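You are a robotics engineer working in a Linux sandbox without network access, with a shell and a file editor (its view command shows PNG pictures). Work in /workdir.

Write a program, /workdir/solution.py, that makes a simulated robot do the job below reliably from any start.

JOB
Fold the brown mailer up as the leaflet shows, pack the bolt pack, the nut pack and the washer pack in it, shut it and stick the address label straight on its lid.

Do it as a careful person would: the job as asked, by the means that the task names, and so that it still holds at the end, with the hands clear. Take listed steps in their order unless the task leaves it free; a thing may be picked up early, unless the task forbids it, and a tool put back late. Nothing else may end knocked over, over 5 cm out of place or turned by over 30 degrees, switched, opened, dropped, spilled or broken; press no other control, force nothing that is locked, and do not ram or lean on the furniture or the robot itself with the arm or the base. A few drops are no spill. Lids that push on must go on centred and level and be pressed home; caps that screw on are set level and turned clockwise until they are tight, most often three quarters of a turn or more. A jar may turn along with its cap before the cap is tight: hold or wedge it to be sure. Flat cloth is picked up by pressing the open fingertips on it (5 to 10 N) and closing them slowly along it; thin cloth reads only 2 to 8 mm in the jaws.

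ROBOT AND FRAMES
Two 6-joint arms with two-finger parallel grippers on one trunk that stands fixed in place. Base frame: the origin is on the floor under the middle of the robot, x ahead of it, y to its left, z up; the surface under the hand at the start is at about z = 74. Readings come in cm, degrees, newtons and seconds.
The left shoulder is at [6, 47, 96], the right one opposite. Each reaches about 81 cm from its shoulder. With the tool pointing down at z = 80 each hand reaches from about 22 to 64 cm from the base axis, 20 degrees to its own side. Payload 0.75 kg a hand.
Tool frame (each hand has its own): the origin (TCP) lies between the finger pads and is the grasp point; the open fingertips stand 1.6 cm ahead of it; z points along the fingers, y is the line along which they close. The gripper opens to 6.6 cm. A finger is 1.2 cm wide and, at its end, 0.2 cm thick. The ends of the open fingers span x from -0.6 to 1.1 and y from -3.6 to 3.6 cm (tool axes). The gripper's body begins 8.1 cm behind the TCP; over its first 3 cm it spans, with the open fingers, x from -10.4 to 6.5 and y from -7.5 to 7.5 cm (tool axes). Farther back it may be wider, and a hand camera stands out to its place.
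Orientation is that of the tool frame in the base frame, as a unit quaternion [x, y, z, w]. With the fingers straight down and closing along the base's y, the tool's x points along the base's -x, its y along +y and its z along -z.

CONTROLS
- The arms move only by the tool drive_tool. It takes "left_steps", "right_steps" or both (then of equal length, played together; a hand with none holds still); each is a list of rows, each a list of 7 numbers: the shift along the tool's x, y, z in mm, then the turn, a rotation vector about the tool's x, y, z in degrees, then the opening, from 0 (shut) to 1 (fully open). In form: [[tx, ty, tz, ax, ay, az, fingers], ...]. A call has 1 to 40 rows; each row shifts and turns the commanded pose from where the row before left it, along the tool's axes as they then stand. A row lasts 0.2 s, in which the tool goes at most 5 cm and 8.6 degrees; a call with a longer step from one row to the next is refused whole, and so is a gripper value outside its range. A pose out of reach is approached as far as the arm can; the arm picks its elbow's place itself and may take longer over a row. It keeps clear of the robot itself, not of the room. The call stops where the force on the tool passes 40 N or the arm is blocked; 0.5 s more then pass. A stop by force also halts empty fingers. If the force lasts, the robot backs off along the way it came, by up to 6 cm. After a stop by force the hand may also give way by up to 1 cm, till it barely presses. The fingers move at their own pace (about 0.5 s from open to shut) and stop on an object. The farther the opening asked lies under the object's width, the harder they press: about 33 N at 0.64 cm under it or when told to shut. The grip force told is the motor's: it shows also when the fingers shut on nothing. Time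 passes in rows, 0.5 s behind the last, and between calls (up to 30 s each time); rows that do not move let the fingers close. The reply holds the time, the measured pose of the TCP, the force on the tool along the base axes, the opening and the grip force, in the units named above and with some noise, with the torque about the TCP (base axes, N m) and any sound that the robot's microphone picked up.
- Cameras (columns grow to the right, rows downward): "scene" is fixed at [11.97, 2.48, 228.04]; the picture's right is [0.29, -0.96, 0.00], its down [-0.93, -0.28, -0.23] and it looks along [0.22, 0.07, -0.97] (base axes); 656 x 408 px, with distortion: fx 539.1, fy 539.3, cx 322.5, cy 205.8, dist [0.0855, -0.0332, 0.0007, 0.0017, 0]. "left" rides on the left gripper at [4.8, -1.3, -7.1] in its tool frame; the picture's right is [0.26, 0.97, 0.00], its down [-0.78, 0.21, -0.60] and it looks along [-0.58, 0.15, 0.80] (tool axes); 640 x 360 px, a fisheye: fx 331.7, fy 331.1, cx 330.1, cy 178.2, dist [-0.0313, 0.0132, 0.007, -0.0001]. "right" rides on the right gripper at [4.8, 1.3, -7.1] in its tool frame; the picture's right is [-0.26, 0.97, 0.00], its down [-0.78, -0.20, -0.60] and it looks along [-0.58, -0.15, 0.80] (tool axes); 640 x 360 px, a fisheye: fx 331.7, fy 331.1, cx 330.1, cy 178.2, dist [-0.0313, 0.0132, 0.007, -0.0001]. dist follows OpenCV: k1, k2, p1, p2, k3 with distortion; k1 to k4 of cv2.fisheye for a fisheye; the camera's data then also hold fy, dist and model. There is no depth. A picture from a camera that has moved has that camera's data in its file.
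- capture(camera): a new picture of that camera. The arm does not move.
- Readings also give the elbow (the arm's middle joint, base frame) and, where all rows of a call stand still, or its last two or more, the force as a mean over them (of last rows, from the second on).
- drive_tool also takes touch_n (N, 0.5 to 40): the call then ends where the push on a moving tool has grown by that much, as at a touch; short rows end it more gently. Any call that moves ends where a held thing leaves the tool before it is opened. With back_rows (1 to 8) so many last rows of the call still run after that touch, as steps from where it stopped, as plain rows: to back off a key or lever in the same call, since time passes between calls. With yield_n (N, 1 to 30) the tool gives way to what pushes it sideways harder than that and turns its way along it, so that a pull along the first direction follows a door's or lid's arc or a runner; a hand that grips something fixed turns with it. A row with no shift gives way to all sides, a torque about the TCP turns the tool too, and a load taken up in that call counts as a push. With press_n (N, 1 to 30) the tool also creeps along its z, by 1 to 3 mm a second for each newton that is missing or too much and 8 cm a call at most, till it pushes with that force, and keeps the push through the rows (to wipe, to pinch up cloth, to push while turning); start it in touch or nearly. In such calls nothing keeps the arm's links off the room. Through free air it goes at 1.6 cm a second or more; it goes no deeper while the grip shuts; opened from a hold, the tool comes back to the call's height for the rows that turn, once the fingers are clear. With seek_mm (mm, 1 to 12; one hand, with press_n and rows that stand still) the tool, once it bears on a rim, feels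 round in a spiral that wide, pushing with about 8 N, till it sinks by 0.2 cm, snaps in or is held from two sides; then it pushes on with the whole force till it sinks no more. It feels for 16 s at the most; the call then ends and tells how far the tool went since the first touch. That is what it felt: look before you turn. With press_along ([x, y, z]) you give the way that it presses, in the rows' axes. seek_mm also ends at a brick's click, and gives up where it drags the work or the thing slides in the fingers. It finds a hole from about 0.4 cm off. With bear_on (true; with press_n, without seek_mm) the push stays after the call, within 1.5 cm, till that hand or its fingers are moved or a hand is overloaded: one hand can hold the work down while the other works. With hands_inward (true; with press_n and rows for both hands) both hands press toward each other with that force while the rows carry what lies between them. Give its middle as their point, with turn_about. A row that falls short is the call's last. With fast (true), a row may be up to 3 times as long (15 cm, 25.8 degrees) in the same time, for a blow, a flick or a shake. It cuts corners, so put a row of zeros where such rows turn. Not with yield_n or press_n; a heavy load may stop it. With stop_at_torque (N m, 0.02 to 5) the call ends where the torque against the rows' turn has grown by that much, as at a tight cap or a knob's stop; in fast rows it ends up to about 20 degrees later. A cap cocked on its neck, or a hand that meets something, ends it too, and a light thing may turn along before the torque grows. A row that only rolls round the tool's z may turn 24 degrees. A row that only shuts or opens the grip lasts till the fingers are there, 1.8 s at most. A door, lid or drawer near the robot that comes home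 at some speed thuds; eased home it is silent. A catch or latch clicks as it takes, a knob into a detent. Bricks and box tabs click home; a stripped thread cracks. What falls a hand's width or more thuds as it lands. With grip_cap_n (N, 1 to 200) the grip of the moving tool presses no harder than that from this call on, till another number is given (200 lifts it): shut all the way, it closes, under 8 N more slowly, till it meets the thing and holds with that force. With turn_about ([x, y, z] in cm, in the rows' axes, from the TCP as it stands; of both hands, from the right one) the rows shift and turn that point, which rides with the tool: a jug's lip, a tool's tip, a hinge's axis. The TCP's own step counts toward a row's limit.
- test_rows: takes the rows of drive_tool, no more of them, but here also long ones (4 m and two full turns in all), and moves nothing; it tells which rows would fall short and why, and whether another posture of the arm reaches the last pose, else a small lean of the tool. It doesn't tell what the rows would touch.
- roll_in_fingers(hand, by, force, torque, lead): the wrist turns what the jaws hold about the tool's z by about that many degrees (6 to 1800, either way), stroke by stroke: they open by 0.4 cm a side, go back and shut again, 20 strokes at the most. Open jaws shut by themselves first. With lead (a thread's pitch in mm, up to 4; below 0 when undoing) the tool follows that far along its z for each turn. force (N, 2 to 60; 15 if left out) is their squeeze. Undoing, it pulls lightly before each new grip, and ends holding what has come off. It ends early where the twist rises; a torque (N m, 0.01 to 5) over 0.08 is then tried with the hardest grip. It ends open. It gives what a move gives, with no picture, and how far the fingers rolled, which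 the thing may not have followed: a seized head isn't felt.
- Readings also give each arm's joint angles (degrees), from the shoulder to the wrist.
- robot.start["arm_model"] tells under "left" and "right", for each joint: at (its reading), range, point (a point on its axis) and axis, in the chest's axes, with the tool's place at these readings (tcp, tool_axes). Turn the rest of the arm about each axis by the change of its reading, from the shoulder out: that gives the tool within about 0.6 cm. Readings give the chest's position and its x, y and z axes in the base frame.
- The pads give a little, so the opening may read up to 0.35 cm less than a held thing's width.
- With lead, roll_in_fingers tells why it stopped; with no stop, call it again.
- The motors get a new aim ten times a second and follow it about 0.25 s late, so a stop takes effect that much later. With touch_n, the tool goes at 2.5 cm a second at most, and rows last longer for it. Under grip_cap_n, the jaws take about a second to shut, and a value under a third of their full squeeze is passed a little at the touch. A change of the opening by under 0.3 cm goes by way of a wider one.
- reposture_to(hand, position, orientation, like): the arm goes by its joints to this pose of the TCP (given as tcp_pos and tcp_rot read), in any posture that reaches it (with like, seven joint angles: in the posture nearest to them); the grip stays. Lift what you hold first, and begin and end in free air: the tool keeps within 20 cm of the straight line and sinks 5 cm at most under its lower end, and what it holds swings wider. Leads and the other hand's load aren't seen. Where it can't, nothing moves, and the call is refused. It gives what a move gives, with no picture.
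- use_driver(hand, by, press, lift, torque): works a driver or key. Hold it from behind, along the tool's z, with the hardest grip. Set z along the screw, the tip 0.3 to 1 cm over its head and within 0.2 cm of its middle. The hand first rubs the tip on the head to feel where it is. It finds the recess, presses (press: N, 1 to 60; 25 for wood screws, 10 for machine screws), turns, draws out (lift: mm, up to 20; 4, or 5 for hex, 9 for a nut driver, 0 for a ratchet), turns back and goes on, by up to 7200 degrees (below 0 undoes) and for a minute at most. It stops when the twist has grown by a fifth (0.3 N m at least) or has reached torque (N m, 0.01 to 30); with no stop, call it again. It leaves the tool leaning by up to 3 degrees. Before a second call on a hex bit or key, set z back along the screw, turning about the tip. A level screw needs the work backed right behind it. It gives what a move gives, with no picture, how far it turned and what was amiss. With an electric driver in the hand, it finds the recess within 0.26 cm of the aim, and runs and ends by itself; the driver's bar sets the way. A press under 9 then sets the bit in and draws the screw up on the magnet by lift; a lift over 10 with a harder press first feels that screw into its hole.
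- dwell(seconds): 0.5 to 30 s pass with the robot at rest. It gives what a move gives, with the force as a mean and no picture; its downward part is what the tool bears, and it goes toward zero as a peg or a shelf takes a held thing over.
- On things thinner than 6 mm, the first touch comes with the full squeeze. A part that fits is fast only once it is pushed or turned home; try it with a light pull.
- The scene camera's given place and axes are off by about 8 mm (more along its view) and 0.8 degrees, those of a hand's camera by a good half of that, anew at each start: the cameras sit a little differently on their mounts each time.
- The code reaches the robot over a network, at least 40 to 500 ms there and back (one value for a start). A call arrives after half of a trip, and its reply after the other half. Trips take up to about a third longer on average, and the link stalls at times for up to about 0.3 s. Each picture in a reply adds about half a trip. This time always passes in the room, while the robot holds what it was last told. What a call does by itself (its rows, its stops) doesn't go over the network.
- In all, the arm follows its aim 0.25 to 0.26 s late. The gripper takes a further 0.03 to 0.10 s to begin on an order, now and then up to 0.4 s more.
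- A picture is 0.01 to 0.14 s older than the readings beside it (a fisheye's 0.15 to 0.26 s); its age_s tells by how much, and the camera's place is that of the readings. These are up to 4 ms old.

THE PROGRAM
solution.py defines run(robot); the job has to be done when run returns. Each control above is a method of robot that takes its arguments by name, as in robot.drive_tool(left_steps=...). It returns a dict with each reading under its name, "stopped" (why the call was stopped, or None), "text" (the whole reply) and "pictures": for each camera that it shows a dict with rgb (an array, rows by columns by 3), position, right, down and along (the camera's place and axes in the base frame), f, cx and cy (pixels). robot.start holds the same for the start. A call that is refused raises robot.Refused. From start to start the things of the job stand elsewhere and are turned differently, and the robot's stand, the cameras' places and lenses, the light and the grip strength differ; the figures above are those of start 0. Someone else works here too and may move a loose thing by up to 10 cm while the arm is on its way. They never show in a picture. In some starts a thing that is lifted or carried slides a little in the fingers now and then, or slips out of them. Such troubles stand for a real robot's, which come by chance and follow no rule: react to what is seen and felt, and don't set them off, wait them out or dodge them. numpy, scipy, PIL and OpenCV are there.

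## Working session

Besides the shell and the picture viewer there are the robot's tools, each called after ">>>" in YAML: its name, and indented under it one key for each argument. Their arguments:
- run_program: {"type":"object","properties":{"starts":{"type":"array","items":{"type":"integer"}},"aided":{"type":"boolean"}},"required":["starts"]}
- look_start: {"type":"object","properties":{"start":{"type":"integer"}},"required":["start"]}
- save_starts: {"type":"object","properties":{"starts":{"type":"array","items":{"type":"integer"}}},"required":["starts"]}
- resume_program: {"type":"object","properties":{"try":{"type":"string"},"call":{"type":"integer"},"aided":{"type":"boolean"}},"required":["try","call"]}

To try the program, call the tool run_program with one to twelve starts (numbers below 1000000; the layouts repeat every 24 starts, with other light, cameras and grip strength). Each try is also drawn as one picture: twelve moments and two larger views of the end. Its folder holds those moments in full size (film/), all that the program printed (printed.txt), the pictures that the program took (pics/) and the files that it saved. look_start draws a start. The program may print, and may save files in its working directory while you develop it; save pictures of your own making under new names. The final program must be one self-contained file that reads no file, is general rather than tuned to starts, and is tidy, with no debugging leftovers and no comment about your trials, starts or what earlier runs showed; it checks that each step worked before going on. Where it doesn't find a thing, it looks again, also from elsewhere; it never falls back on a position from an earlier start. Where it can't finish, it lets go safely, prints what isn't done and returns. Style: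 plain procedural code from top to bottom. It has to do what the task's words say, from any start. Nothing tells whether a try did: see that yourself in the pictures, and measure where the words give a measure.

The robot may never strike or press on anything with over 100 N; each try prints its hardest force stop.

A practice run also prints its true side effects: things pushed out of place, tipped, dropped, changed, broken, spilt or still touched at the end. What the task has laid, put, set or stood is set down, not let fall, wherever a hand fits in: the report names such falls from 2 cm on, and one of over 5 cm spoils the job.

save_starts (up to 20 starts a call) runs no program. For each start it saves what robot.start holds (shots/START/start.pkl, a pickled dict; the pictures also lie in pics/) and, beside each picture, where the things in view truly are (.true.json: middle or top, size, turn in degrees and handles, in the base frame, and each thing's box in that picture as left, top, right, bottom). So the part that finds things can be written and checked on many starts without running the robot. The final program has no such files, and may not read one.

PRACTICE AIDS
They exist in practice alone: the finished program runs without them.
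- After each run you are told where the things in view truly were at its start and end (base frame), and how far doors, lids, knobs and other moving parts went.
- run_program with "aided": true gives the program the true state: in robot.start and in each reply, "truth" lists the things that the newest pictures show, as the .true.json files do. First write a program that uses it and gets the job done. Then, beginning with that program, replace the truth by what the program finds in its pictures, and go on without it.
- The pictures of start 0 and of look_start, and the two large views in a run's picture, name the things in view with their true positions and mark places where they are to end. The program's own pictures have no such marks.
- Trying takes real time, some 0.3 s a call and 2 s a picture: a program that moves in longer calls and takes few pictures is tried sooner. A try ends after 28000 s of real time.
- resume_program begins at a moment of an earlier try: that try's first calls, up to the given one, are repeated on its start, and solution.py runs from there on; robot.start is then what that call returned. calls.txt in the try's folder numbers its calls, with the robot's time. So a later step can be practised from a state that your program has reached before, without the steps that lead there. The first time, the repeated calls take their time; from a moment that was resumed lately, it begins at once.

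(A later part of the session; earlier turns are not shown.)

```bash
cd /workdir; cat src/50_travel.py src/55_blank.py
```

```text
# ---------------------------------------------------------------- travel through free air

NO_PUSH = np.zeros(3)


def postures(hand, p, R):
    """All sets of joint angles, elbow up, that give this pose."""
    wrist = p - 20 * R[:, 2]
    out = wrist - arms[hand]['points'][0]
    q = np.array([SIGN[hand] * np.degrees(np.arctan2(out[1], out[0])), 20.0, 90.0, 0, 0, 0])
    for _ in range(8):
        points, axes, _, straight = chain(hand, q)
        J = np.cross(axes[:3], points[4] - points[:3]).T
        q[:3] += np.clip(np.degrees(np.linalg.solve(J.T @ J + np.eye(3), J.T @ (wrist - points[4]))), -25, 25)
    basis = frame(np.cross(axes[3], axes[4]), axes[4])
    turn = basis.T @ R @ straight.T @ basis
    roll, bend = np.degrees(np.arctan2(turn[1, 0], -turn[2, 0])), np.degrees(np.arccos(np.clip(turn[0, 0], -1, 1)))
    twist = np.degrees(np.arctan2(turn[0, 1], turn[0, 2])) * np.sign(axes[5] @ axes[3])
    found = [solve(hand, p, R, np.r_[q[:3], wrap(roll + flip), sign * bend, wrap(twist + flip)]) for flip, sign in ((0, 1), (180, -1))]
    return [q for q in found if q is not None]


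def home(hand):
    return np.array([25.0, -5, 95, 0, 85, 0]) + arms[hand]['offsets']


def swing_room(hand, first, last, gap):
    """The least room along a swing of the joints, less at its ends than is asked in its middle."""
    travel = np.abs(last - first) @ [1.0, 1.0, 0.9, 0.5, 0.5, 0.25]
    shares = np.linspace(0, 1, int(travel / 2.5) + 3)[1:-1]
    least = 99
    for k in shares[np.argsort(np.abs(shares - 0.5))]:
        least = min(least, room(hand, first + k * (last - first), gap)[0] + max(0.0, 1.7 - 0.15 * travel * min(k, 1 - k)))
        if least < 0:
            break
    return least


def way_to(hand, goal, gap):
    """Postures through which the arm swings to the goal with room to spare."""
    start = arms[hand]['aim']
    up, back = np.array([0, -16, 4, 0, 0, 0]), np.array([-18, -22, 14, 0, 0, 0])
    ways = [[], [(start + goal) / 2 + up], [start + up, goal + up], [start + back, goal + back], [start + up, goal + back],
            [start + back, goal + up], [start + 2 * up, goal + 2 * up], [start + up, home(hand), goal + up],
            [start + back, home(hand), goal + back]]
    dice = np.random.default_rng(0)
    ways += [[end + dice.normal(size=6) * [12, 8, 10, 12, 12, 12] + up for end in (start, goal)] for _ in range(25)]
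    for way in ways:
        if all(swing_room(hand, a, b, gap) > 2.0 for a, b in zip([start] + way, way + [goal])):
            return way + [goal]
    return None


def swing_to(hand, goal, gap=None):
    """Swing the arm to these joint angles, round whatever is in the way. Returns whether there was a way."""
    gap = arms[hand]['opening'] * FULL_GAP if gap is None else gap
    way = way_to(hand, goal, max(gap, arms[hand]['opening'] * FULL_GAP))
    if way is None:
        return False
    if abs(gap - arms[hand]['opening'] * FULL_GAP) > 0.01:
        play({hand: [(arms[hand]['aim'], gap / FULL_GAP, NO_PUSH)]})
    for q in way:
        reposture(hand, q)
    return True


def fit_postures(hand, poses):
    """The postures at the first pose from which the hand can follow the other poses, the best first."""
    rated = []
    for q in postures(hand, *poses[0][:2]):
        try:
            first = (q, (poses[0][2] or 0.0) / FULL_GAP, NO_PUSH)
            route = [first] + plan(hand, poses[1:], 15, 40, start=first)
        except Setback:
            continue
        if all(clear_of_obstacles(hand, step, opening * FULL_GAP) for step, opening, _ in route):
            bend = min(abs(step[4]) for step, _, _ in route)
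            rated.append((np.abs(q - arms[hand]['aim']).max() + 0.5 * abs(q[3]) + 10 * max(0, 20 - bend), q))
    return [q for _, q in sorted(rated, key=lambda pair: pair[0])]


def approach(hand, poses):
    """Travel to the first of these poses, in a posture from which the others can be reached."""
    for q in fit_postures(hand, poses):
        if swing_to(hand, q, poses[0][2]):
            return
    raise Setback('the %s hand finds no way to %s' % (hand, np.round(poses[0][0], 1)))


def go_home(hand):
    if not swing_to(hand, home(hand)):
        raise Setback('the %s arm finds no way back' % hand)


def look_from(hand, eye, target):
    """A picture of the target taken from this spot, or from one nearer to the arm's shoulder."""
    s, shoulder = SIGN[hand], arms[hand]['points'][0]
    mount = frame([-0.58, -0.15 * s, 0.8], [-0.78, -0.2 * s, -0.6])
    for nearer in (0, 6, 12):
        spot = eye + nearer * unit((shoulder - eye) * [1, 1, 0]) + 0.4 * nearer * EZ
        rolls = [frame(target - spot, EX + 0.1 * EY) @ spin(roll * EZ) @ mount.T for roll in range(0, 360, 45)]
        choices = [q for R in rolls for q in postures(hand, spot - R @ [4.8, 1.3 * s, -7.1], R)]
        for q in sorted(choices, key=lambda q: np.abs(q - arms[hand]['aim']) @ [1, 1, 1, 0.7, 0.7, 0.5] + 0.3 * abs(q[3])):
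            if room(hand, q, FULL_GAP)[0] > 2.0 and clear_of_obstacles(hand, q, FULL_GAP) and swing_to(hand, q, FULL_GAP):
                return look(hand)
    raise Setback('the %s camera cannot get a view of %s' % (hand, np.round(target)))


def in_base(point):
    """A point of the mailer's frame in the base frame."""
    axes, origin = mailer_pose()
    return origin + axes @ np.asarray(point, float)


def at(R, point, where, gap=None, push=NO_PUSH, place=None):
    """The pose in which a point of the tool lies at `where`; the axes, place and push are in the mailer's frame."""
    turn, origin = mailer_pose(place)
    return origin + turn @ (np.asarray(where, float) - R @ point), turn @ R, gap, turn @ np.asarray(push, float)


def where_is(hand, point):
    """Where a point of the tool is, in the mailer's frame."""
    (p, R), (turn, origin) = tool_pose(hand), mailer_pose()
    return (p + R @ point - origin) @ turn


def fingertip(y=0.0):
    return np.array([TIP_X, y, TIP])


def backed(pose, by, gap=None):
    """The pose drawn back along the fingers."""
    return pose[0] - by * pose[1][:, 2], pose[1], pose[2] if gap is None else gap, NO_PUSH


def raised(pose, by, gap=None):
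    return pose[0] + by * EZ, pose[1], pose[2] if gap is None else gap, NO_PUSH


def pointing(hand, azimuth, elevation, roll):
    """Tool axes in the mailer's frame. The hand comes in from its own side, `azimuth` round toward the front and
    `elevation` above the table. At roll 0 its camera is on top; at roll 90 it is on the side of the lid."""
    z = -np.array([SIGN[hand] * cosd(azimuth) * cosd(elevation), -sind(azimuth) * cosd(elevation), sind(elevation)])
    level = np.array([-sind(azimuth) * SIGN[hand], -cosd(azimuth), 0]) * SIGN[hand]
    return frame(z, -level) @ spin(SIGN[hand] * roll * EZ)


def lowest_tip(R, gap):
    """The corner of the fingertips that touches the table first."""
    corners = np.array([(x, s * (gap / 2 + 0.1), TIP) for x in (-0.28, 0.72) for s in (-1, 1)])
    heights = corners @ R[2]
    return corners[heights < heights.min() + 0.08].mean(axis=0)




# ---------------------------------------------------------------- taking stock of the table

def calibration_views(hand, centre):
    """Postures that show the blank to the hand's camera from several sides."""
    s, views = SIGN[hand], []
    out = unit((centre - arms[hand]['points'][0]) * [1, 1, 0])
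    across = np.cross(EZ, out)
    for roll, tilt, side, distance in ((-20, 10, 0, 27), (40, 5, 22, 26), (95, 25, -10, 30), (115, 30, 5, 26), (30, 15, -28, 27)):
        for more, farther in ((0, 0), (0, 3), (-10, 2), (10, 5), (-10, 6), (-20, 3), (20, 9)):
            R = spin(-s * side * out) @ spin(-(tilt + more) * across) @ frame(-EZ, spin(s * (50 - roll) * EZ) @ across)
            p = centre - R @ ((distance + farther) * np.array([-0.58, -0.15 * s, 0.8]) + [4.8, 1.3 * s, -7.1])
            q = solve(hand, p, R, [50, 30, 80, 0, 60, 0])
            if q is not None and p[2] > world['table'] + 10 and clear_of_obstacles(hand, q, FULL_GAP):
                views.append(q)
                break
    return views


def leaflet_foot(pictures, near=None):
    """The point and the direction of the line on which the leaflet stands, from where white paper borders on the mat."""
    points = []
    for picture in pictures:
        _, mat, smooth = card_and_mat(picture)
        light = smooth.min(axis=2)
        white = (light > 1.3 * np.median(smooth[mat].max(axis=1))) & (light > 0.72 * smooth.max(axis=2))
        white = cv2.morphologyEx(white.astype(np.uint8), cv2.MORPH_OPEN, np.ones((2, 2), np.uint8))
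        y, x = np.nonzero((cv2.dilate(white, np.ones((3, 3), np.uint8)) > white) & (cv2.dilate(mat.astype(np.uint8), np.ones((5, 5), np.uint8)) > 0))
        if len(x):
            points.append(on_plane(camera_pose(picture), to_rays(picture, np.c_[x, y]), world['table'])[:, :2])
    points = np.unique(np.round(np.vstack(points + [np.zeros((0, 2))]) * 2), axis=0) / 2
    points = points[(np.abs(points[:, 1]) < 45) & (np.abs(points[:, 0] - (near[0][0] if near else 68)) < (8 if near else 22))]
    best = (16, None)
    for slant in np.arange(-16, 17, 1.0):
        along, across = (points @ spin(slant * EZ)[:2, :2]).T[::-1]
        for x in np.arange(46, 90, 0.5):
            covered = np.unique(np.round(along[np.abs(across - x) < 0.6]))
            score = len(covered) - 0.6 * max(0, x - 76) * 2
            if score > best[0]:
                best = (score, (spin(slant * EZ) @ [x, np.median(covered), 0] + world['table'] * EZ, slant))
    return best[1]


def mark_leaflet(foot):
    world['leaflet'] = foot
    axes = spin(foot[1] * EZ) @ spin(27 * EY)
    world['obstacles']['leaflet'] = (foot[0] + axes @ [5, 0, 15], axes, np.array([5, 27, 17]))


def mark_label(label):
    world['label'] = label
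    axes = spin(label[2] * EZ)
    world['obstacles']['feeder'] = (np.r_[label[:2], label[3] - 4] + axes @ [0, 4.6, 0], axes, np.array([6, 5.7, 3.7]))


def feeder_edge():
    """How far to the left the feeder reaches."""
    middle, axes, half = world['obstacles']['feeder']
    return middle[1] + np.abs(axes[1]) @ half


# ---------------------------------------------------------------- sliding the blank to where both hands can work on it

def outline_at(place):
    return OUTLINE @ spin(place[2] * EZ)[:2, :2].T + place[:2]


def kept_clear(place):
    """The place, shifted so that the flat blank touches neither the leaflet nor the feeder."""
    corners = outline_at(place)
    foot, slant = world['leaflet']
    ahead = np.array([cosd(slant), sind(slant)])
    return place - [max(0, np.max((corners - foot[:2]) @ ahead) + 1.2), min(0, corners[:, 1].min() - feeder_edge() - 1.5), 0]


def first_place():
    """Where the front and the back wall are raised: the nearer the leaflet, the more the blank is turned to keep the right wrist off the trunk."""
    for turn in np.arange(0, 36, 5.0):
        place = kept_clear(np.array([41.5 - 0.2 * turn, 0.3 - 0.08 * turn, turn - 90]))
        if place[0] > 41 - 0.27 * turn:
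            break
    return place


def tray_place(side):
    """Where this side of the tray is folded."""
    return np.array([43.7, max(3.0, feeder_edge() + 29), -90.0] if side == 'right' else [45.0, -0.5, -90.0])


def lid_place():
    return np.array([42.5, max(2.0, feeder_edge() + 26), -90.0])


HANDHOLDS = [((-16.6, 0), (16.6, 0)), ((0, -7.4), (0, 22.2)), ((-10.4, -7.6), (9.4, 16)), ((10.4, -7.6), (-9.4, 16)), ((0, -2), (0, 21.5))]


def sliding_way(goal):
    """Places through which the blank turns about its middle and moves to the goal."""
    first, middle = world['place'], np.array([0, 4.0, 0])
    turn = wrap(goal[2] - first[2])
    ends = [place[:2] + (spin(place[2] * EZ) @ middle)[:2] for place in (first, goal)]
    way = [first]
    for k in np.linspace(0, 1, 3 + int(max(abs(turn) / 10, np.linalg.norm(ends[1] - ends[0]) / 3)))[1:]:
        yaw = first[2] + k * turn
        way.append(kept_clear(np.r_[ends[0] + min(1, k * max(1, abs(turn) / 50)) * (ends[1] - ends[0]) - (spin(yaw * EZ) @ middle)[:2], yaw]))
    return way


def stroke(hand, spot, way):
    """Poses and postures in which the shut fingertips press on a spot of the blank and follow it, as far as they can."""
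    tips = [mailer_pose(place)[1] + mailer_pose(place)[0] @ (*spot, CARD) for place in way]
    out = unit((tips[0] - arms[hand]['points'][0]) * [1, 1, 0])
    best = []
    for z in (-EZ, 0.3 * out - EZ, 0.6 * out - EZ, -0.2 * EX - EZ):
        R, steps = frame(z, np.cross(EZ, out)), []
        for tip, last in zip(tips, tips[:1] + tips):
            p = tip - R @ lowest_tip(R, 0.0)
            q = solve(hand, p, R, steps[-1][1] if steps else home(hand))
            if q is None or q[2] < 36 or q[4] < 12 or tip[0] < world['table edge'] + 1 or not clear_of_obstacles(hand, q, 0.0):
                break
            steps.append(((p, R, 0.0, 6 * (tip - last) / (np.linalg.norm(tip - last) + 0.2) - 8 * EZ), q))
        best = max(best, steps, key=len)
    return best


def slide_blank(goal):
    """Press both hands on the blank and take it as far toward the goal as one stroke can."""
    way, best = sliding_way(goal), []
    for pair in HANDHOLDS + [pair[::-1] for pair in HANDHOLDS]:
        steps = []
        for (left, left_q), (right, right_q) in zip(*(stroke(hand, spot, way) for hand, spot in zip(HANDS, pair))):
            if left[0][1] < right[0][1] + 6 or arms_apart(left_q, right_q) < 3:
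                break
            steps.append(dict(left=left, right=right))
        best = max(best, steps, key=len)
    if len(best) < 2:
        raise Setback('the hands cannot slide the blank')
    say('stroke', len(best), len(way), best[0]['left'][0], best[0]['right'][0])
    approach('left', [raised(best[0]['left'], 4)] + [step['left'] for step in best])
    line_up('right', [raised(best[0]['right'], 4)] + [step['right'] for step in best])
    together([{hand: raised(best[0][hand], 0.7) for hand in HANDS}, best[0]], 5)
    note('on', *HANDS)
    together(best[1:] + best[-1:], 8)
    note('slid', *HANDS)
    world['place'] = way[len(best) - 1]
    together([{hand: raised(best[-1][hand], height) for hand in HANDS} for height in (0.6, 6)], 7)
    go_home('right')
    inspect('left', loose=True)
```

```bash
cd /workdir; cat src/60_fold.py src/65_packs.py
```

```text
# ---------------------------------------------------------------- folding the tray

SET_TIME = 4.0                  # a crease must be held this long to take its set


def here(hand, gap=None, push=NO_PUSH):
    return *chain(hand, arms[hand]['aim'])[2:], gap, push


def let_go(hand, by=8.0):
    """Take the load off the fingertips and draw them back."""
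    move(hand, [raised(here(hand), 0.5), backed(raised(here(hand), 0.5), by)], 10)


def across_wall(hand, plane, slope):
    """Tool axes for jaws astride a plane through the X axis, `plane` degrees up from the front. Within that plane
    the fingers rise by `slope` toward the hand's own side."""
    return spin((90 - plane) * EX) @ pointing(hand, 0, slope, 180)


def shifted(pose, by, turn=NO_PUSH, about=NO_PUSH):
    """The pose turned about a point and shifted, all in the mailer's frame."""
    axes, origin = mailer_pose()
    turn, about = spin(axes @ turn), origin + axes @ about
    return about + turn @ (pose[0] - about) + axes @ by, turn @ pose[1], *pose[2:]


def pinch_front_up(hand, lean):
    """With one fingertip on the floor and the other on the front wall's edge, lever the wall off the table."""
    s = SIGN[hand]
    reach = 0.65 + 5 * cosd(world['angles']['front']) + 0.15 * sind(world['angles']['front'])

    def pose(lean, z, gap, span, force=0.0):
        return at(across_wall(hand, 90 + lean, 72), np.array([0.72, -s * span / 2, TIP]), (4 * s, -4.5, z), gap, -force * EZ)

    wide = reach + 0.55
    line_up(hand, [pose(-3, 6, wide, wide), pose(-3, CARD, wide, wide), pose(lean, CARD, wide, wide)])
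    move(hand, [pose(-3, 1.1, wide, wide)], 6)
    settle(hand)
    move(hand, [pose(-3, 0.25, wide, wide, 15)], 2)
    move(hand, [pose(-3, 0.25, reach - 0.9, reach - 0.2, 15)], 2.5, grip_cap_n=11)
    span = finger_gap(hand)
    note('closed', hand)
    move(hand, [pose(angle, 0.25, span - 1.0, span, 15) for angle in np.linspace(-3, lean, 4)[1:]] + [pose(lean, 0.25, span - 1.0, span, 15)] * 15, 12, 41)
    note('pinched', hand)
    move(hand, [pose(lean, 0.25, 6.4, span, 8), pose(lean, 1.2, 6.4, 6.4), pose(lean, 7, 6.4, 6.4)], 8, 15, grip_cap_n=200)
    expect(front=min(world['angles']['front'] + 14, 30))


GRIPS = {'front': ('front', 42, 2.5, 2.6), 'high': ('front', 42, 3.6, 3.3), 'back': ('back', 35, 6.5, 2.6)}


def choose_grip(hand, grip):
    """Note which wall the hand is to hold, the fingers' slope, their X and their distance from the crease."""
    wall, slope, X, up = GRIPS[grip]
    arms[hand].update(grip=grip, wall=wall, slope=slope, X=X * SIGN[hand], up=up, held=None)


def wall_grip(hand, angle, gap=0.0, force=0.0, place=None):
    """The pose in which a hand holds its wall at this angle."""
    arm = arms[hand]
    front = arm['wall'] == 'front'
    where = on_panel(arm['wall'], (arm['X'], (5.15 + arm['up']) * (-1 if front else 1), CARD / 2), **{arm['wall']: angle})
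    R = across_wall(hand, angle if front else 180 - angle, arm['slope'])
    return at(R, fingertip(), where, gap, -force * EZ, arm['held'] if place is None else place)


def holds(hand):
    return arms[hand]['held'] is not None and 0.08 < finger_gap(hand) < 0.7


def check_hold(hand):
    if not holds(hand):
        raise Setback('the %s hand has no hold on the %s wall' % (hand, arms[hand]['wall']))


def turn_wall(hand, angle, force=6.0):
    """Turn the gripped wall about its crease."""
    first = world['angles'][arms[hand]['wall']]
    move(hand, [wall_grip(hand, a, force=force) for a in np.linspace(first, angle, 2 + int(abs(angle - first) / 10))], 8)
    check_hold(hand)
    world['angles'][arms[hand]['wall']] = angle


def seat_wall(hand):
    """Stand the gripped wall up and press its crease on the table, which tells how far from it the fingers truly are."""
    turn_wall(hand, 85)
    note('seat', hand)
    arms[hand]['up'] += np.clip(lag(hand)[2], -0.5, 2.0)


def overfold(hand):
    """Turn the gripped wall well past upright and let the crease take its set."""
    turn_wall(hand, 132)
    wait(SET_TIME)
    note('set', hand)
    turn_wall(hand, 82)


def grip_low_front(hand):
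    """Get the jaws astride the front wall, which has hardly left the table, and shut them."""
    choose_grip(hand, 'front')
    arm, first = arms[hand], world['angles']['front']
    plane = max(52, first)
    depth = min(5 - arm['up'], (5 * sind(first) - 0.65) / sind(plane))
    arm['up'] = 5 - depth

    def astride(angle, gap, clear):
        R, edge = across_wall(hand, plane, arm['slope']), on_panel('front', (arm['X'], -10.15, 0), front=angle)
        return at(R, fingertip(SIGN[hand] * gap / 2), edge + depth * np.array([0, cosd(plane), -sind(plane)]) - clear * EY, gap)

    touching = 0.3 + depth * np.tan(np.radians(plane - first))
    before = astride(first, touching + 2.6, 1.3)
    closing = [astride(first, touching + 2.6 * k, 0.2 + 1.1 * k) for k in np.linspace(1, 0, 7)]
    closing += [astride(first + k * (plane - first), (1 - k) * touching, 0.0) for k in np.linspace(0, 1, 6)[1:]]
    line_up(hand, [raised(backed(before, 4), 4), before] + [wall_grip(hand, angle) for angle in np.linspace(plane, 132, 8)])
    move(hand, [backed(before, 2)], 8)
    settle(hand)
    move(hand, closing + closing[-1:] * 3, 4)
    note('gripped', hand)
    arm['held'] = world['place']
    check_hold(hand)
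    expect(front=plane)


def hold(hand, grip):
    """Have this hand, and not the other, hold a standing wall upright."""
    if not (holds(hand) and arms[hand]['grip'] == grip):
        let_wall_go(hand)
        choose_grip(hand, grip)
        if holds(OTHER[hand]) and arms[OTHER[hand]]['wall'] == arms[hand]['wall']:
            let_wall_go(OTHER[hand])
        astride = wall_grip(hand, world['angles'][arms[hand]['wall']], 3.5)
        line_up(hand, [raised(backed(astride, 5), 3), astride])
        move(hand, [raised(backed(astride, 2.5), 1.5), astride], 7)
        settle(hand, 0.2)
        move(hand, [here(hand, 0.0)] * 3)
        arms[hand]['held'] = world['place']
        turn_wall(hand, 89, 12)
        note('holding', hand)
    let_wall_go(OTHER[hand])


def let_wall_go(hand, by=9.0):
    if arms[hand]['held'] is not None:
        arms[hand]['held'] = None
        clear = backed(here(hand, 2.5), by)
        move(hand, [here(hand, 2.5)] * 3 + [clear, raised(clear, 2)], 9)


def level_mailer(hand):
    """Slacken the grip for a moment, so that the mailer lies flat on the table again."""
    move(hand, [wall_grip(hand, 90, 1.2)] * 5 + [wall_grip(hand, 90)] * 4 + [wall_grip(hand, 90, force=10)])
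    check_hold(hand)


def carry(hand, place):
    """Slide the mailer by the gripped wall to this place."""
    places = arms[hand]['held'] + np.outer(np.linspace(0, 1, 6), wrap(place - world['place']))
    move(hand, [wall_grip(hand, world['angles'][arms[hand]['wall']], place=stop) for stop in places], 6, 20)
    world['place'], arms[hand]['held'] = place, places[-1]
    check_hold(hand)


def grip_back_wall(hand):
    """The other hand tips the blank up by its front wall, so that this one can get astride the back wall."""
    holder, lift = OTHER[hand], 4.0 * EZ + 0.7 * EY + 2.0 * SIGN[hand] * EX
    choose_grip(hand, 'back')
    middle = on_panel('back', (0, 5.15 + arms[hand]['up'], CARD / 2), back=0)
    grip = shifted(wall_grip(hand, 0, FULL_GAP), NO_PUSH, 28 * EX, middle)
    grip = shifted(grip, lift, 12 * EX, -5.15 * EY)
    later = [wall_grip(hand, 60), wall_grip(hand, 85)] + [wall_grip(hand, angle, place=tray_place('right')) for angle in (85, 110, 132)]
    approach(hand, [shifted(grip, 9 * SIGN[hand] * EX), grip] + later)
    move(holder, [shifted(wall_grip(holder, 35), lift)], 6)
    note('tipped', holder)
    check_hold(holder)
    move(hand, [grip], 7)
    move(hand, [here(hand, 0.0)] * 4)
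    note('astride', hand, holder)
    arms[hand]['held'] = world['place']
    check_hold(hand)
    let_wall_go(holder, 4.5)
    move(hand, [raised(wall_grip(hand, 50), 2), wall_grip(hand, 60)], 6)
    expect(back=60, front=70)
    go_home(holder)


def flatten_front(hand, most=160):
    """Press the front wall nearly flat on the floor, so that it springs back no farther than upright."""
    R, first = pointing(hand, 55, 60, 180), world['angles']['front']

    def pose(angle, clear=0.0, force=0.0):
        return at(R, fingertip(), on_panel('front', (SIGN[hand] * 2.0, -9.2, -0.4 - clear), front=angle), 0.0,
                  force * np.array([0, sind(angle), cosd(angle)]))

    start = shifted(pose(first), -2.2 * EY)
    arc = [pose(angle, force=np.interp(angle, [120, 150], [3, 12])) for angle in np.r_[first:most:15, most]]
    approach(hand, [raised(start, 5), start] + arc)
    move(hand, [start], 8)
    settle(hand, 0.2)
    move(hand, arc, 5)
    wait(SET_TIME)
    note('flat', hand, OTHER[hand])
    move(hand, [pose(angle) for angle in np.arange(most, 79, -16)] + [pose(80, 0.6), raised(pose(80, 1.0), 5)], 7)
    expect(front=88)


def fold_ear(hand, wall, most):
    """Push one ear round, past square, with the shut fingers."""
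    name, s, toward = '%s %s ear' % (hand, wall), SIGN[hand], -1 if wall == 'front' else 1

    def pose(angle, clear=0.0, force=0.0):
        share = np.clip(angle / 145, 0, 1)
        R = pointing(hand, 5 - 12 * share, 56, -60) if wall == 'front' else pointing(hand, 10, 47, -100)
        where = on_panel(name, (s * 12.0, toward * 6.5, -0.35 - clear), **{name: angle})
        normal = folded({**world['angles'], name: angle})[name][0][:, 2]
        return at(R, fingertip(), where, 0.0, force * normal)

    first = world['angles'][name]
    poses = [raised(shifted(pose(first, 1.2), (s * EX + toward * EY) * 2), 4), pose(first, 1.2)] + [pose(angle, force=2) for angle in np.r_[first:most:15, most]]
    approach(hand, poses)
    move(hand, poses[1:2], 8)
    settle(hand, 0.2)
    move(hand, poses[2:], 5)
    wait(SET_TIME)
    note(name, hand)
    move(hand, [pose(angle) for angle in np.arange(most, 69, -15)] + [pose(70, 0.5), backed(pose(70, 0.5), 4), raised(backed(pose(70, 0.5), 7), 3)], 9)
    expect(**{name: 86})


def raise_side(hand):
    """The other hand tilts the mailer by the wall that it holds; this one reaches under a side and pushes it upright."""
    holder, s, name = OTHER[hand], SIGN[hand], hand + ' outer'
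    R = pointing(hand, 45, 34, 180)

    def pose(angle, clear=0.0, force=0.0):
        return at(R, fingertip(), on_panel(name, (s * 13.0, -2.8, -0.4 - clear), **{name: angle}), 0.0,
                  force * np.array([-s * sind(angle), 0, cosd(angle)]))

    under = at(R, fingertip(), (s * 14.0, -3.6, 1.2), 0.0)
    outside = shifted(under, -3.9 * EY)
    arc = [pose(angle, force=2) for angle in (35, 50, 65, 80, 94)]
    approach(hand, [raised(outside, 5), outside, under] + arc)
    move(hand, [outside], 8)
    move(holder, [shifted(wall_grip(holder, 90), NO_PUSH, -9 * s * EY, -8.58 * s * EX)], 6, 10)
    note('lifted', holder)
    move(hand, [under], 6)
    play({hand: plan(hand, arc[:1], 3), holder: plan(holder, [wall_grip(holder, 90, force=12)], 5, 10)})
    note('lowered', holder, hand)
    move(hand, arc[1:], 5)
    wait(SET_TIME)
    note('raised', hand)
    move(hand, [pose(70), pose(50), pose(45, 0.5), backed(pose(45, 0.5), 8)], 8)
    level_mailer(holder)
    expect(**{name: 50})


def roll_side(hand):
    """Roll a side's inner half over the ears, pinch the two halves together and press the tab into its slot."""
    s, holder = SIGN[hand], OTHER[hand]

    def pose(X, z, elevation, gap, force=0.0):
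        """The outer fingertip is at X and z, or as far out from there as the wall's top keeps a finger that leans in."""
        R = spin(np.interp(elevation, [30, 80], [0, 33]) * EX) @ pointing(hand, 0, elevation, -90)
        return at(R, fingertip(-s * gap / 2), (s * (X + (5.2 - z) * max(0.0, -cosd(elevation))), -0.5, z), gap, -force * EZ)

    def rolled(top, inner, force):
        spot = on_panel(hand + ' inner', (s * 16.9, 0, 0), **{hand + ' outer': 90, hand + ' top': top, hand + ' inner': inner})
        across, up = 8.73 - s * spot[0], spot[2] - 2.8
        return pose(8.73, 2.8, np.degrees(np.arctan2(across, up * 1.1)), np.hypot(across, up), force)

    first = pose(*np.abs(on_panel(hand + ' outer', (13.6 * s, 0, -1.3))[::2]), 32, 0.0)
    over = [pose(11.8, 4.4, 32, 1.5), pose(12.3, 3.5, 31, 6.0), pose(10.6, 3.1, 31, 6.0), pose(9.2, 2.9, 33, 5.5), rolled(60, 10, 2),
            rolled(88, 10, 3), rolled(97, 25, 3), rolled(97, 42, 2)]
    low = [pose(8.85, 2.3, 92, 3.1), pose(8.85, 1.3, 90, 3.3)]
    closing = [pose(8.73, 1.3, 90 - 2 * (2.8 - gap), gap) for gap in np.arange(2.8, 0.5, -0.3)]
    beside = shifted(first, -8.5 * EY + 0.5 * EZ)
    approach(hand, [raised(beside, 4), beside, first] + over + low)
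    move(hand, [beside, first], 7)
    move(hand, over, 4, 20)
    note('rolled', hand)
    move(hand, low, 3, 20)
    note('low', hand)
    move(hand, closing + [(*closing[-1][:2], 0.0, NO_PUSH)] * 2, 3)
    note('pinched', hand, holder)
    move(hand, [(*pose(8.73, 1.0, 90, 1.0)[:2], 0.0, -10 * EZ)] * 3, 3, grip_cap_n=6)
    note('pressed', hand, holder)
    move(hand, [pose(9.2, 1.5, 90, 2.2)] * 2 + [pose(9.3, 9, 90, 2.2)], 6, grip_cap_n=200)
    expect(**{hand + part: 90 for part in (' outer', ' top', ' inner', ' front ear', ' back ear')}, front=90)


# ---------------------------------------------------------------- the packs

PACKS = {'bolt pack': (7.6, 3.8, 2.0), 'nut pack': (4.8, 4.4, 1.8), 'washer pack': (5.8, 3.2, 1.8)}
BERTHS = {'bolt pack': (-2.9, 0.5, CARD), 'nut pack': (2.9, 0.5, CARD), 'washer pack': (-2.7, 0.5, CARD + 2.0)}
PARKING = [(46, 42), (56, 42), (37, 43), (51, 34.5), (41, 49.5), (52, 49.5)]
PACK_LEAN = 22


def pack_grip(name, place, lean, lift=0.0, gap=0.0):
    """The pose in which the jaws hold a pack across its width, leaning back from the way (x, y, yaw) that it points."""
    along = np.array([cosd(place[2]), sind(place[2]), 0])
    R = frame(sind(lean) * along - cosd(lean) * EZ, np.cross(along, EZ))
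    return np.r_[place[:2], world['table'] + PACKS[name][2] - 1.05 + lift] - R @ fingertip(), R, gap, NO_PUSH


def pack_way(name, lean, stops):
    """Poses that take a pack from where it lies through the stops (x, y, yaw, lift), or None if the arm cannot."""
    for turn in sorted((0, 180), key=lambda turn: abs(wrap(world['packs'][name][2] + turn - stops[0][2]))):
        place = world['packs'][name] + [0, 0, turn]
        grip = pack_grip(name, place, lean, 0, FULL_GAP)
        poses = [backed(grip, 5), grip, pack_grip(name, place, lean, 2.8)] + [pack_grip(name, stop, lean, stop[3]) for stop in stops]
        poses.append(backed(raised(poses[-1], 3, FULL_GAP - 1), 7))
        for q in fit_postures('left', poses):
            route = plan('left', poses[1:-3], 20, 60, start=(q, 1.0, NO_PUSH))
            if all(room('left', step, PACKS[name][1], False)[0] > 0.3 for step, _, _ in route):
                return poses
    return None


def move_pack(name, poses):
    hand, width = 'left', PACKS[name][1]
    approach(hand, poses)
    check_pack_place(name)
    move(hand, [raised(poses[1], 1.8)], 7)
    settle(hand, 0.25)
    move(hand, [poses[1]] + [(*poses[1][:2], 0.0, NO_PUSH)] * 4, 4)
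    note('gripped', hand)
    for pose in poses[2:-2]:
        if finger_gap(hand) < 1.2:
            raise Setback('the %s is not in the fingers' % name)
        move(hand, [pose], 11)
    settle(hand, 0.15)
    note('over', hand)
    move(hand, [poses[-2]], 3)
    note('down', hand)
    free = (*poses[-2][:2], width + 0.7, NO_PUSH)
    move(hand, [free] * 4 + [raised(free, 1.6), raised(free, 2.6, free[2] + 0.6), poses[-1]], 7)


def drag_pack(name):
    """Press on a pack that cannot be gripped where it lies and draw it toward the parking places."""
    hand, top = 'left', np.r_[world['packs'][name][:2], world['table'] + PACKS[name][2]]
    out, way = unit((top - arms[hand]['points'][0]) * [1, 1, 0]), unit(np.r_[(42, 38) - top[:2], 0])
    for z, side in product((0.8 * out - EZ, 1.1 * out - EZ, 1.4 * out - EZ, -EZ, -0.3 * EX - EZ, -0.6 * EX - EZ), (1, -1)):
        R = frame(z, side * np.cross(EZ, z - 0.01 * EX))
        on = (top - 0.2 * EZ - R @ lowest_tip(R, 1.5), R, 1.5, -11 * EZ)
        off = (on[0] + 11 * way, *on[1:])
        poses = [raised(on, 5), raised(on, 1.0), on, off, raised(off, 0.7), raised(off, 5)]
        if fit_postures(hand, poses):
            break
    approach(hand, poses)
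    check_pack_place(name)
    move(hand, poses[1:2], 8)
    settle(hand, 0.2)
    move(hand, poses[2:4], 4)
    note('dragged', hand)
    move(hand, poses[4:], 6)


def park_pack(name):
    """Lay a pack aside, pointing ahead."""
    others = [place[:2] for other, place in world['packs'].items() if other != name]
    spots = [spot for spot in PARKING if all(np.any(np.abs(place - spot) > [8.0, 6.5]) for place in others)]
    for spot, lean, heading in product(spots[:2], (0, 22, -22, 40, -40), (25, 205)):
        poses = pack_way(name, lean, [(*spot, heading, 2.8), (*spot, heading, 0)])
        if poses:
            return move_pack(name, poses)
    return drag_pack(name)


def put_in_mailer(name):
    """Carry a pack over the wall and set it down on the mailer's floor."""
    axes, origin = mailer_pose()
    berth, beside = (np.r_[(origin + axes @ spot)[:2], world['place'][2] + 90] for spot in (BERTHS[name], (-17, -0.5, 0)))
    poses = pack_way(name, PACK_LEAN, [(*beside, 2.8), (*beside, 6.8), (*berth, 6.8), (*berth, BERTHS[name][2] + 2.3), (*berth, BERTHS[name][2])])
    if poses:
        move_pack(name, poses)
    else:
        park_pack(name)
```

```bash
cd /workdir; cat src/70_lid.py src/75_label.py src/90_job.py
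```

```text
# ---------------------------------------------------------------- shutting the lid

def lid_point(X, forward, up):
    """A point given from the lid's crease: toward the inside and along the lid."""
    return on_panel('lid', (X, 10.15 + up, CARD / 2 + forward))


def lid_axes(angle):
    return spin((angle + world['angles']['lid'] + world['angles']['back'] - 90) * EX)


def roll_flap(hand):
    """Take the flap from the side and turn it about its crease."""
    def pose(angle, gap=0.0, force=0.0):
        where = lid_point(4.8 * SIGN[hand], 3.05 * sind(angle), 10 + 3.05 * cosd(angle))
        return at(lid_axes(angle) @ pointing(hand, 0, 0, 0), fingertip(), where, gap, force * unit((lid_point(0, 0, 0) - where) * [0, 1, 1]))

    first = world['angles']['flap']
    arc = [pose(angle, force=np.interp(angle, [0, 20], [0, 4])) for angle in np.r_[first:112:15, 112]]
    approach(hand, [backed(pose(first, 5.0), 7), pose(first, 5.0)] + arc)
    move(hand, [pose(first, 5.0)], 8)
    settle(hand, 0.2)
    move(hand, [pose(first)] * 4 + arc, 5)
    note('flap', hand, OTHER[hand])
    wait(SET_TIME)
    move(hand, [pose(angle) for angle in np.r_[112:60:-13, 60]] + [pose(60, 1.5)] * 3 + [backed(pose(60, 1.5), 6)], 9)
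    expect(flap=64)


def turn_wing(hand):
    """Take a wing from the side and turn it past square."""
    name = hand + ' wing'

    def pose(angle, gap=0.0):
        where = lid_point(SIGN[hand] * (7.47 + 2.3 * cosd(angle)), 2.3 * sind(angle), 5.4)
        return at(lid_axes(0) @ pointing(hand, angle, 20, 180), fingertip(), where, gap)

    first = world['angles'][name]
    world['angles']['back'] = 86
    arc = [pose(angle) for angle in np.r_[first:110:12, 110]]
    approach(hand, [raised(backed(pose(first, 4.5), 1), 7), pose(first, 4.5)] + arc)
    move(hand, [pose(first, 4.5)], 8)
    settle(hand, 0.2)
    move(hand, arc[:1] * 4 + arc, 5, 25)
    note('turned', hand, OTHER[hand])
    wait(SET_TIME)
    move(hand, [pose(angle) for angle in np.arange(110, 60, -12)] + [pose(62, 1.6)] * 3 + [backed(pose(62, 1.6), 6)], 8)
    expect(**{name: 63})


def pinch_wing(hand):
    """The front finger pushes the wing on round; the rear one backs the lid."""
    R = lid_axes(0) @ pointing(hand, 0, 26, 180)

    def pose(angle, clear=0.0):
        X = 7.47 + 2.9 * cosd(angle) + (0.4 + clear) * sind(angle)
        forward = 2.9 * sind(angle) - (0.3 + clear) * cosd(angle)
        gap = forward + np.interp(angle, [118, 135], [1.5, 0.2])
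        return at(R, fingertip(-gap / 2 * np.sign(R[1, 1])), lid_point(X * SIGN[hand], forward, 5.2), gap, (-SIGN[hand] * 1.5 * (angle > 80), 0, 0))

    start = shifted(pose(70), 2.5 * SIGN[hand] * EX)
    arc = [pose(angle) for angle in (70, 85, 100, 115, 128, 140, 152, 163, 172)]
    approach(hand, [raised(backed(start, 3), 2), start] + arc)
    move(hand, [start], 8)
    settle(hand, 0.2)
    move(hand, arc, 4)
    wait(SET_TIME)
    note('wing', hand)
    clear = shifted((*arc[-3][:2], FULL_GAP, NO_PUSH), -1.3 * EY)
    move(hand, [clear, clear, backed(clear, 9)], 8)
    expect(**{hand + ' wing': 98})


def shut_lid(hand):
    """With one fingertip on the flap and the other behind the lid, squeeze the flap in and lead the lid down; then press it home."""
    holder = OTHER[hand]

    def pose(lid, flap, lean, gap=3.0, force=0.0):
        """The front fingertip is on the flap."""
        world['angles'].update(lid=lid, flap=flap, back=np.interp(lid, [0, 15], [86, 92]))
        R = spin(lean * EX) @ pointing(hand, 0, 45, 180)
        return at(R, fingertip(-gap / 2 * np.sign(R[1, 1])), on_panel('flap', (0.5 * SIGN[hand], 22.45, -0.05)), gap, -force * EZ)

    def pressing(lid, lean, gap, force):
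        """The rear fingertip is on the lid."""
        world['angles'].update(lid=lid)
        R = spin(lean * EX) @ pointing(hand, 0, 45, 180)
        return at(R, fingertip(gap / 2 * np.sign(R[1, 1])), lid_point(0.5 * SIGN[hand], -0.3, 7.7), gap, -force * EZ)

    known = dict(world['angles'])
    first = raised(pose(known['lid'], known['flap'], -3, 3.8), 1.0)
    held = [pose(lid, flap, lean, gap, 1) for lid, flap, lean, gap in ((12, 72, -3, 3.8), (24, 86, -3, 3.8), (30, 98, -3, 3.4), (35, 108, -1, 3.0))]
    free = [pose(lid, 108, lid - 36, force=2) for lid in (44, 53, 60, 65, 70)]
    home = [pressing(75, 25, 5.0, 4), pressing(83, 15, 5.8, 6), pressing(90, 10, 5.8, 9), pressing(91, 10, 5.8, 11)]
    world['angles'].update(known)
    approach(hand, [backed(first, 6), first] + held + free + home)
    move(hand, [first], 8)
    settle(hand, 0.2)
    move(hand, held, 4)
    note('lid', hand, holder)
    turn_wall(holder, 85, 3)
    let_wall_go(holder)
    move(hand, free, 4)
    note('entered', hand)
    move(hand, home, 3)
    note('home', hand)
    wait(SET_TIME)
    let_go(hand)
    expect(lid=92, flap=88, back=89, front=86)


# ---------------------------------------------------------------- the label

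LABEL = (5.6, 7.6)
LABEL_GRIP = 0.9                # how far from its edge the fingertips hold the label
LID_TOP = 5.35
LID_MIDDLE = 0.15


def label_axes(pitch):
    """Tool axes for jaws that hold the label's near end, the upper finger on its print, in the frame of the label or the mailer."""
    return spin(-pitch * EX) @ frame(EY, -EZ)


def take_label():
    """Pinch the end of the label that overhangs the feeder and peel the label off."""
    hand, (x, y, yaw, z) = 'right', world['label']
    axes = spin(yaw * EZ)

    def pose(pitch, ahead, up, gap):
        R = axes @ label_axes(pitch)
        return np.array([x, y, z]) + axes @ [0, LABEL_GRIP - LABEL[1] / 2 + ahead, up] - R @ fingertip(), R, gap, NO_PUSH

    for pitch in (25, 30, 35, 42, 50, 60, 66):
        poses = [pose(pitch, -2.0, 1.5, 2.6), pose(pitch, -1.6, 0.1, 2.6), pose(pitch, 0, 0.1, 2.6), pose(pitch, 0, 0.3, 0.0), pose(pitch, 0.7, 3.0, 0.0),
                 pose(pitch, 0.7, 10, 0.0)]
        if fit_postures(hand, poses):
            break
    say('pitch', pitch)
    approach(hand, poses)
    check_label_place()
    move(hand, poses[1:2], 5)
    settle(hand, 0.1)
    move(hand, poses[2:3], 3)
    settle(hand, 0.1)
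    move(hand, poses[3:4] * 5 + poses[4:5], 3)
    move(hand, poses[5:], 7)
    note('label up', hand)


def label_over_lid(height, lift=0.0, gap=0.0):
    """The pose in which the label's far edge is at its place on the lid and the fingertips are this high above the lid."""
    free = LABEL[1] - LABEL_GRIP
    Y = LID_MIDDLE + LABEL[1] / 2 - np.sqrt(free ** 2 - height ** 2)
    return at(label_axes(30), fingertip(), (0, Y, LID_TOP + height + lift), gap)


def lay_label():
    """Set the label's far edge on the lid and lay the rest down after it."""
    hand, top = 'right', (LABEL[1] - LABEL_GRIP) * sind(30)
    down = [label_over_lid(height) for height in np.linspace(top, 0.4, 7)]
    approach(hand, [label_over_lid(top, 5), *down])
    move(hand, [label_over_lid(top, 1.5)], 5)
    settle(hand, 0.08)
    check_label_in_hand()
    move(hand, down, 2.5)
    note('laid', hand)


def smooth_label():
    """Press the label's far part on, draw the other hand's finger out from under its near end and press that on too."""
    hand, holder = 'left', 'right'
    R = pointing(hand, -10, 55, 180)

    def dab(X, Y):
        above, on = (at(R, lowest_tip(R, 0.0), (X, Y, LID_TOP + height), 0.0, -force * EZ) for height, force in ((0.7, 0), (-0.2, 5)))
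        return [above, on, on, on, above]

    approach(hand, [raised(dab(0, 3.2)[0], 4), *dab(0, 3.2), *dab(0, 0)])
    move(hand, dab(0, 3.2)[:1], 6)
    settle(hand, 0.2)
    move(hand, dab(0, 3.2) + dab(0, 1.7) + dab(0, 0.2)[:-1], 4)
    free = label_over_lid(0.9, 0, 1.2)
    move(holder, [free] * 3 + [shifted(free, -3 * EY), shifted(free, -3 * EY + 6 * EZ)], 3.5)
    note('out', hand, holder)
    go_home(holder)
    spots = [(0, -1.5), (0, -3.0), (-2, -3.0), (-2, 0), (-2, 3.2), (2, 3.2), (2, 0), (2, -3.0)]
    move(hand, dab(0, 0.2)[-1:] + [pose for spot in spots for pose in dab(*spot)], 5)
    let_go(hand)


# ---------------------------------------------------------------- the job, step by step

def withdraw():
    """After a setback: a hand that holds no wall opens a little and draws back."""
    for hand in HANDS:
        if holds(hand):
            continue
        arms[hand]['held'] = None
        gap = min(FULL_GAP, finger_gap(hand) + 1.2)
        if room(hand, joints(hand), gap)[0] < 3:
            for away in (raised(backed(here(hand, gap), 4), 3), raised(here(hand, gap), 5), backed(here(hand, gap), 4)):
                try:
                    move(hand, [here(hand, gap), here(hand, gap), away], 6, grip_cap_n=200)
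                    break
                except Setback:
                    pass


def repeat(what, step, check, tries=3):
    """Do a step until the check, which looks at the outcome, finds it done."""
    spare = 4
    while tries:
        try:
            step()
        except Moved:
            if spare:
                spare -= 1
                continue
        except Setback as setback:
            print('%s: %s' % (what, setback))
            say('SETBACK', what, setback)
            withdraw()
        tries -= 1
        try:
            if check():
                note('DONE ' + what)
                mark(what)
                return
            say('NOT DONE', what)
        except Setback as setback:
            say('SETBACK in check', what, setback)
            withdraw()
    raise GiveUp(what)


def fold(what, hand, grip, steps, goals, tries=3):
    """Have the other hand hold the mailer by this grip, if one is named, and do the steps till the creases are within their goals."""
    def step():
        if grip:
            hold(OTHER[hand], grip)
        for action, *details in steps:
            action(hand, *details)

    def check():
        inspect(OTHER[hand] if holds(hand) else hand, goals)
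        return all(low <= world['angles'][name] <= high for name, (low, high) in goals.items())

    repeat(what, step, check, tries)


def survey():
    """Find the blank, calibrate the arms and their cameras on it, and find the other things."""
    for hand in HANDS:
        go_home(hand)
    scene = look('scene')
    world['place'] = find_blank(scene)
    foot = leaflet_foot([scene])
    if foot:
        mark_leaflet(foot)
    pictures = []
    for hand in HANDS:
        pictures += [look(hand) for q in calibration_views(hand, in_base((0, 4, 0))) if swing_to(hand, q, FULL_GAP)]
        go_home(hand)
    world['place'], shares = calibrate(pictures, world['place'])
    say('shares', shares, [picture['camera'][0] for picture in pictures], [arms[hand]['offsets'] for hand in HANDS])
    world['calibrated'] = all(sum(share > 0.75 for share, picture in zip(shares, pictures) if picture['camera'] == hand) >= 3 for hand in HANDS)
    world['table edge'] = min(29.0, outline_at(world['place'])[:, 0].min())
    calibrated()
    foot = leaflet_foot(pictures, foot) or foot
    say('leaflet', foot)
    if foot is None:
        raise Setback('the leaflet was not found')
    mark_leaflet(foot)
    find_label()
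    go_home('right')
    find_packs()


def clear_table():
    """Lay the packs aside and slide the blank to its place."""
    def parked(name):
        find_pack(name)
        return world['packs'][name][1] > 34

    for name in sorted(PACKS, key=lambda name: -world['packs'][name][1]):
        if world['packs'][name][1] < 39:
            repeat('lay the %s aside' % name, lambda: park_pack(name), lambda: parked(name), 4)

    def in_place():
        miss = world['place'] - first_place()
        return np.hypot(*miss[:2]) < 1.0 and abs(wrap(miss[2])) < 3.5

    say('first place', first_place())
    if not in_place():
        repeat('slide the blank to its place', lambda: slide_blank(first_place()), in_place, 7)
    go_home('left')


def raise_front(hand):
    if world['angles']['front'] < 55:
        grip_low_front(hand)
    else:
        hold(hand, 'front')
    seat_wall(hand)
    overfold(hand)


def raise_back(hand):
    if world['angles']['back'] < 35:
        if not holds(OTHER[hand]):
            hold(OTHER[hand], 'front')
        grip_back_wall(hand)
    else:
        hold(hand, 'back')
    seat_wall(hand)
    carry(hand, tray_place('right'))
    overfold(hand)
    turn_wall(hand, 89, 10)


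def bring(hand, grip, place):
    """Slide the mailer to a place by one of its standing walls."""
    def step():
        hold(hand, grip)
        turn_wall(hand, 89)
        carry(hand, place)
        turn_wall(hand, 89, 10)

    def check():
        inspect(OTHER[hand], loose=not holds(hand))
        return np.hypot(*(world['place'] - place)[:2]) < 2.5 and abs(wrap(world['place'][2] - place[2])) < 8

    repeat('move the mailer', step, check)


def fold_tray():
    fold('lift the front wall', 'right', None, [(pinch_front_up, 42)], {'front': (22, 180)}, 4)
    fold('raise the front wall', 'right', None, [(raise_front,)], {'front': (62, 110)})
    fold('raise the back wall', 'left', None, [(raise_back,)], {'back': (62, 110)})
    fold('square the front wall', 'right', 'back', [(flatten_front,)], {'front': (80, 105)})
    for hand, grip in (('right', 'back'), ('left', 'front')):
        if hand == 'left':
            bring('right', grip, tray_place(hand))
        for wall in ('back', 'front'):
            ear = '%s %s ear' % (hand, wall)
            fold('turn the %s in' % ear, hand, grip, [(fold_ear, wall, 145 if wall == 'back' else 142)], {ear: (72, 115)})
        square = [(flatten_front, 93)] if grip == 'back' else []
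        fold('raise the %s wall' % hand, hand, grip, square + [(raise_side,)], {hand + ' outer': (35, 95)})
        fold('roll the %s wall in' % hand, hand, grip, [(roll_side,)], {hand + ' outer': (82, 98), hand + ' top': (70, 110), hand + ' inner': (70, 110)})


def pack_mailer():
    bring('right', 'front', lid_place())
    let_wall_go('right')
    go_home('right')
    for name in PACKS:
        repeat('pack the ' + name, lambda: (find_pack(name), put_in_mailer(name)), lambda: is_packed(name), 5)
    go_home('left')


def shut_mailer():
    fold('bend the flap', 'left', 'high', [(roll_flap,)], {'flap': (52, 100)})
    for hand in HANDS:
        fold('bend the %s wing' % hand, hand, 'high', [(turn_wing,)], {hand + ' wing': (50, 120)})
        fold('turn the %s wing in' % hand, hand, 'high', [(pinch_wing,)], {hand + ' wing': (90, 120)})
    fold('shut the lid', 'right', 'high', [(shut_lid,)], {'lid': (84, 100)})


def label_mailer():
    repeat('take the label', lambda: (find_label(), take_label()), label_taken)
    repeat('lay the label on the lid', lambda: (watch_lid(), lay_label(), smooth_label()), label_is_on, 1)


def job(robot):
    set_up_arms(robot)
    world.update(angles=dict.fromkeys(CREASES, 0.0), calibrated=False)
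    repeat('find the things', survey, lambda: world['calibrated'])
    clear_table()
    fold_tray()
    pack_mailer()
    shut_mailer()
    label_mailer()
    for hand in HANDS:
        go_home(hand)
```

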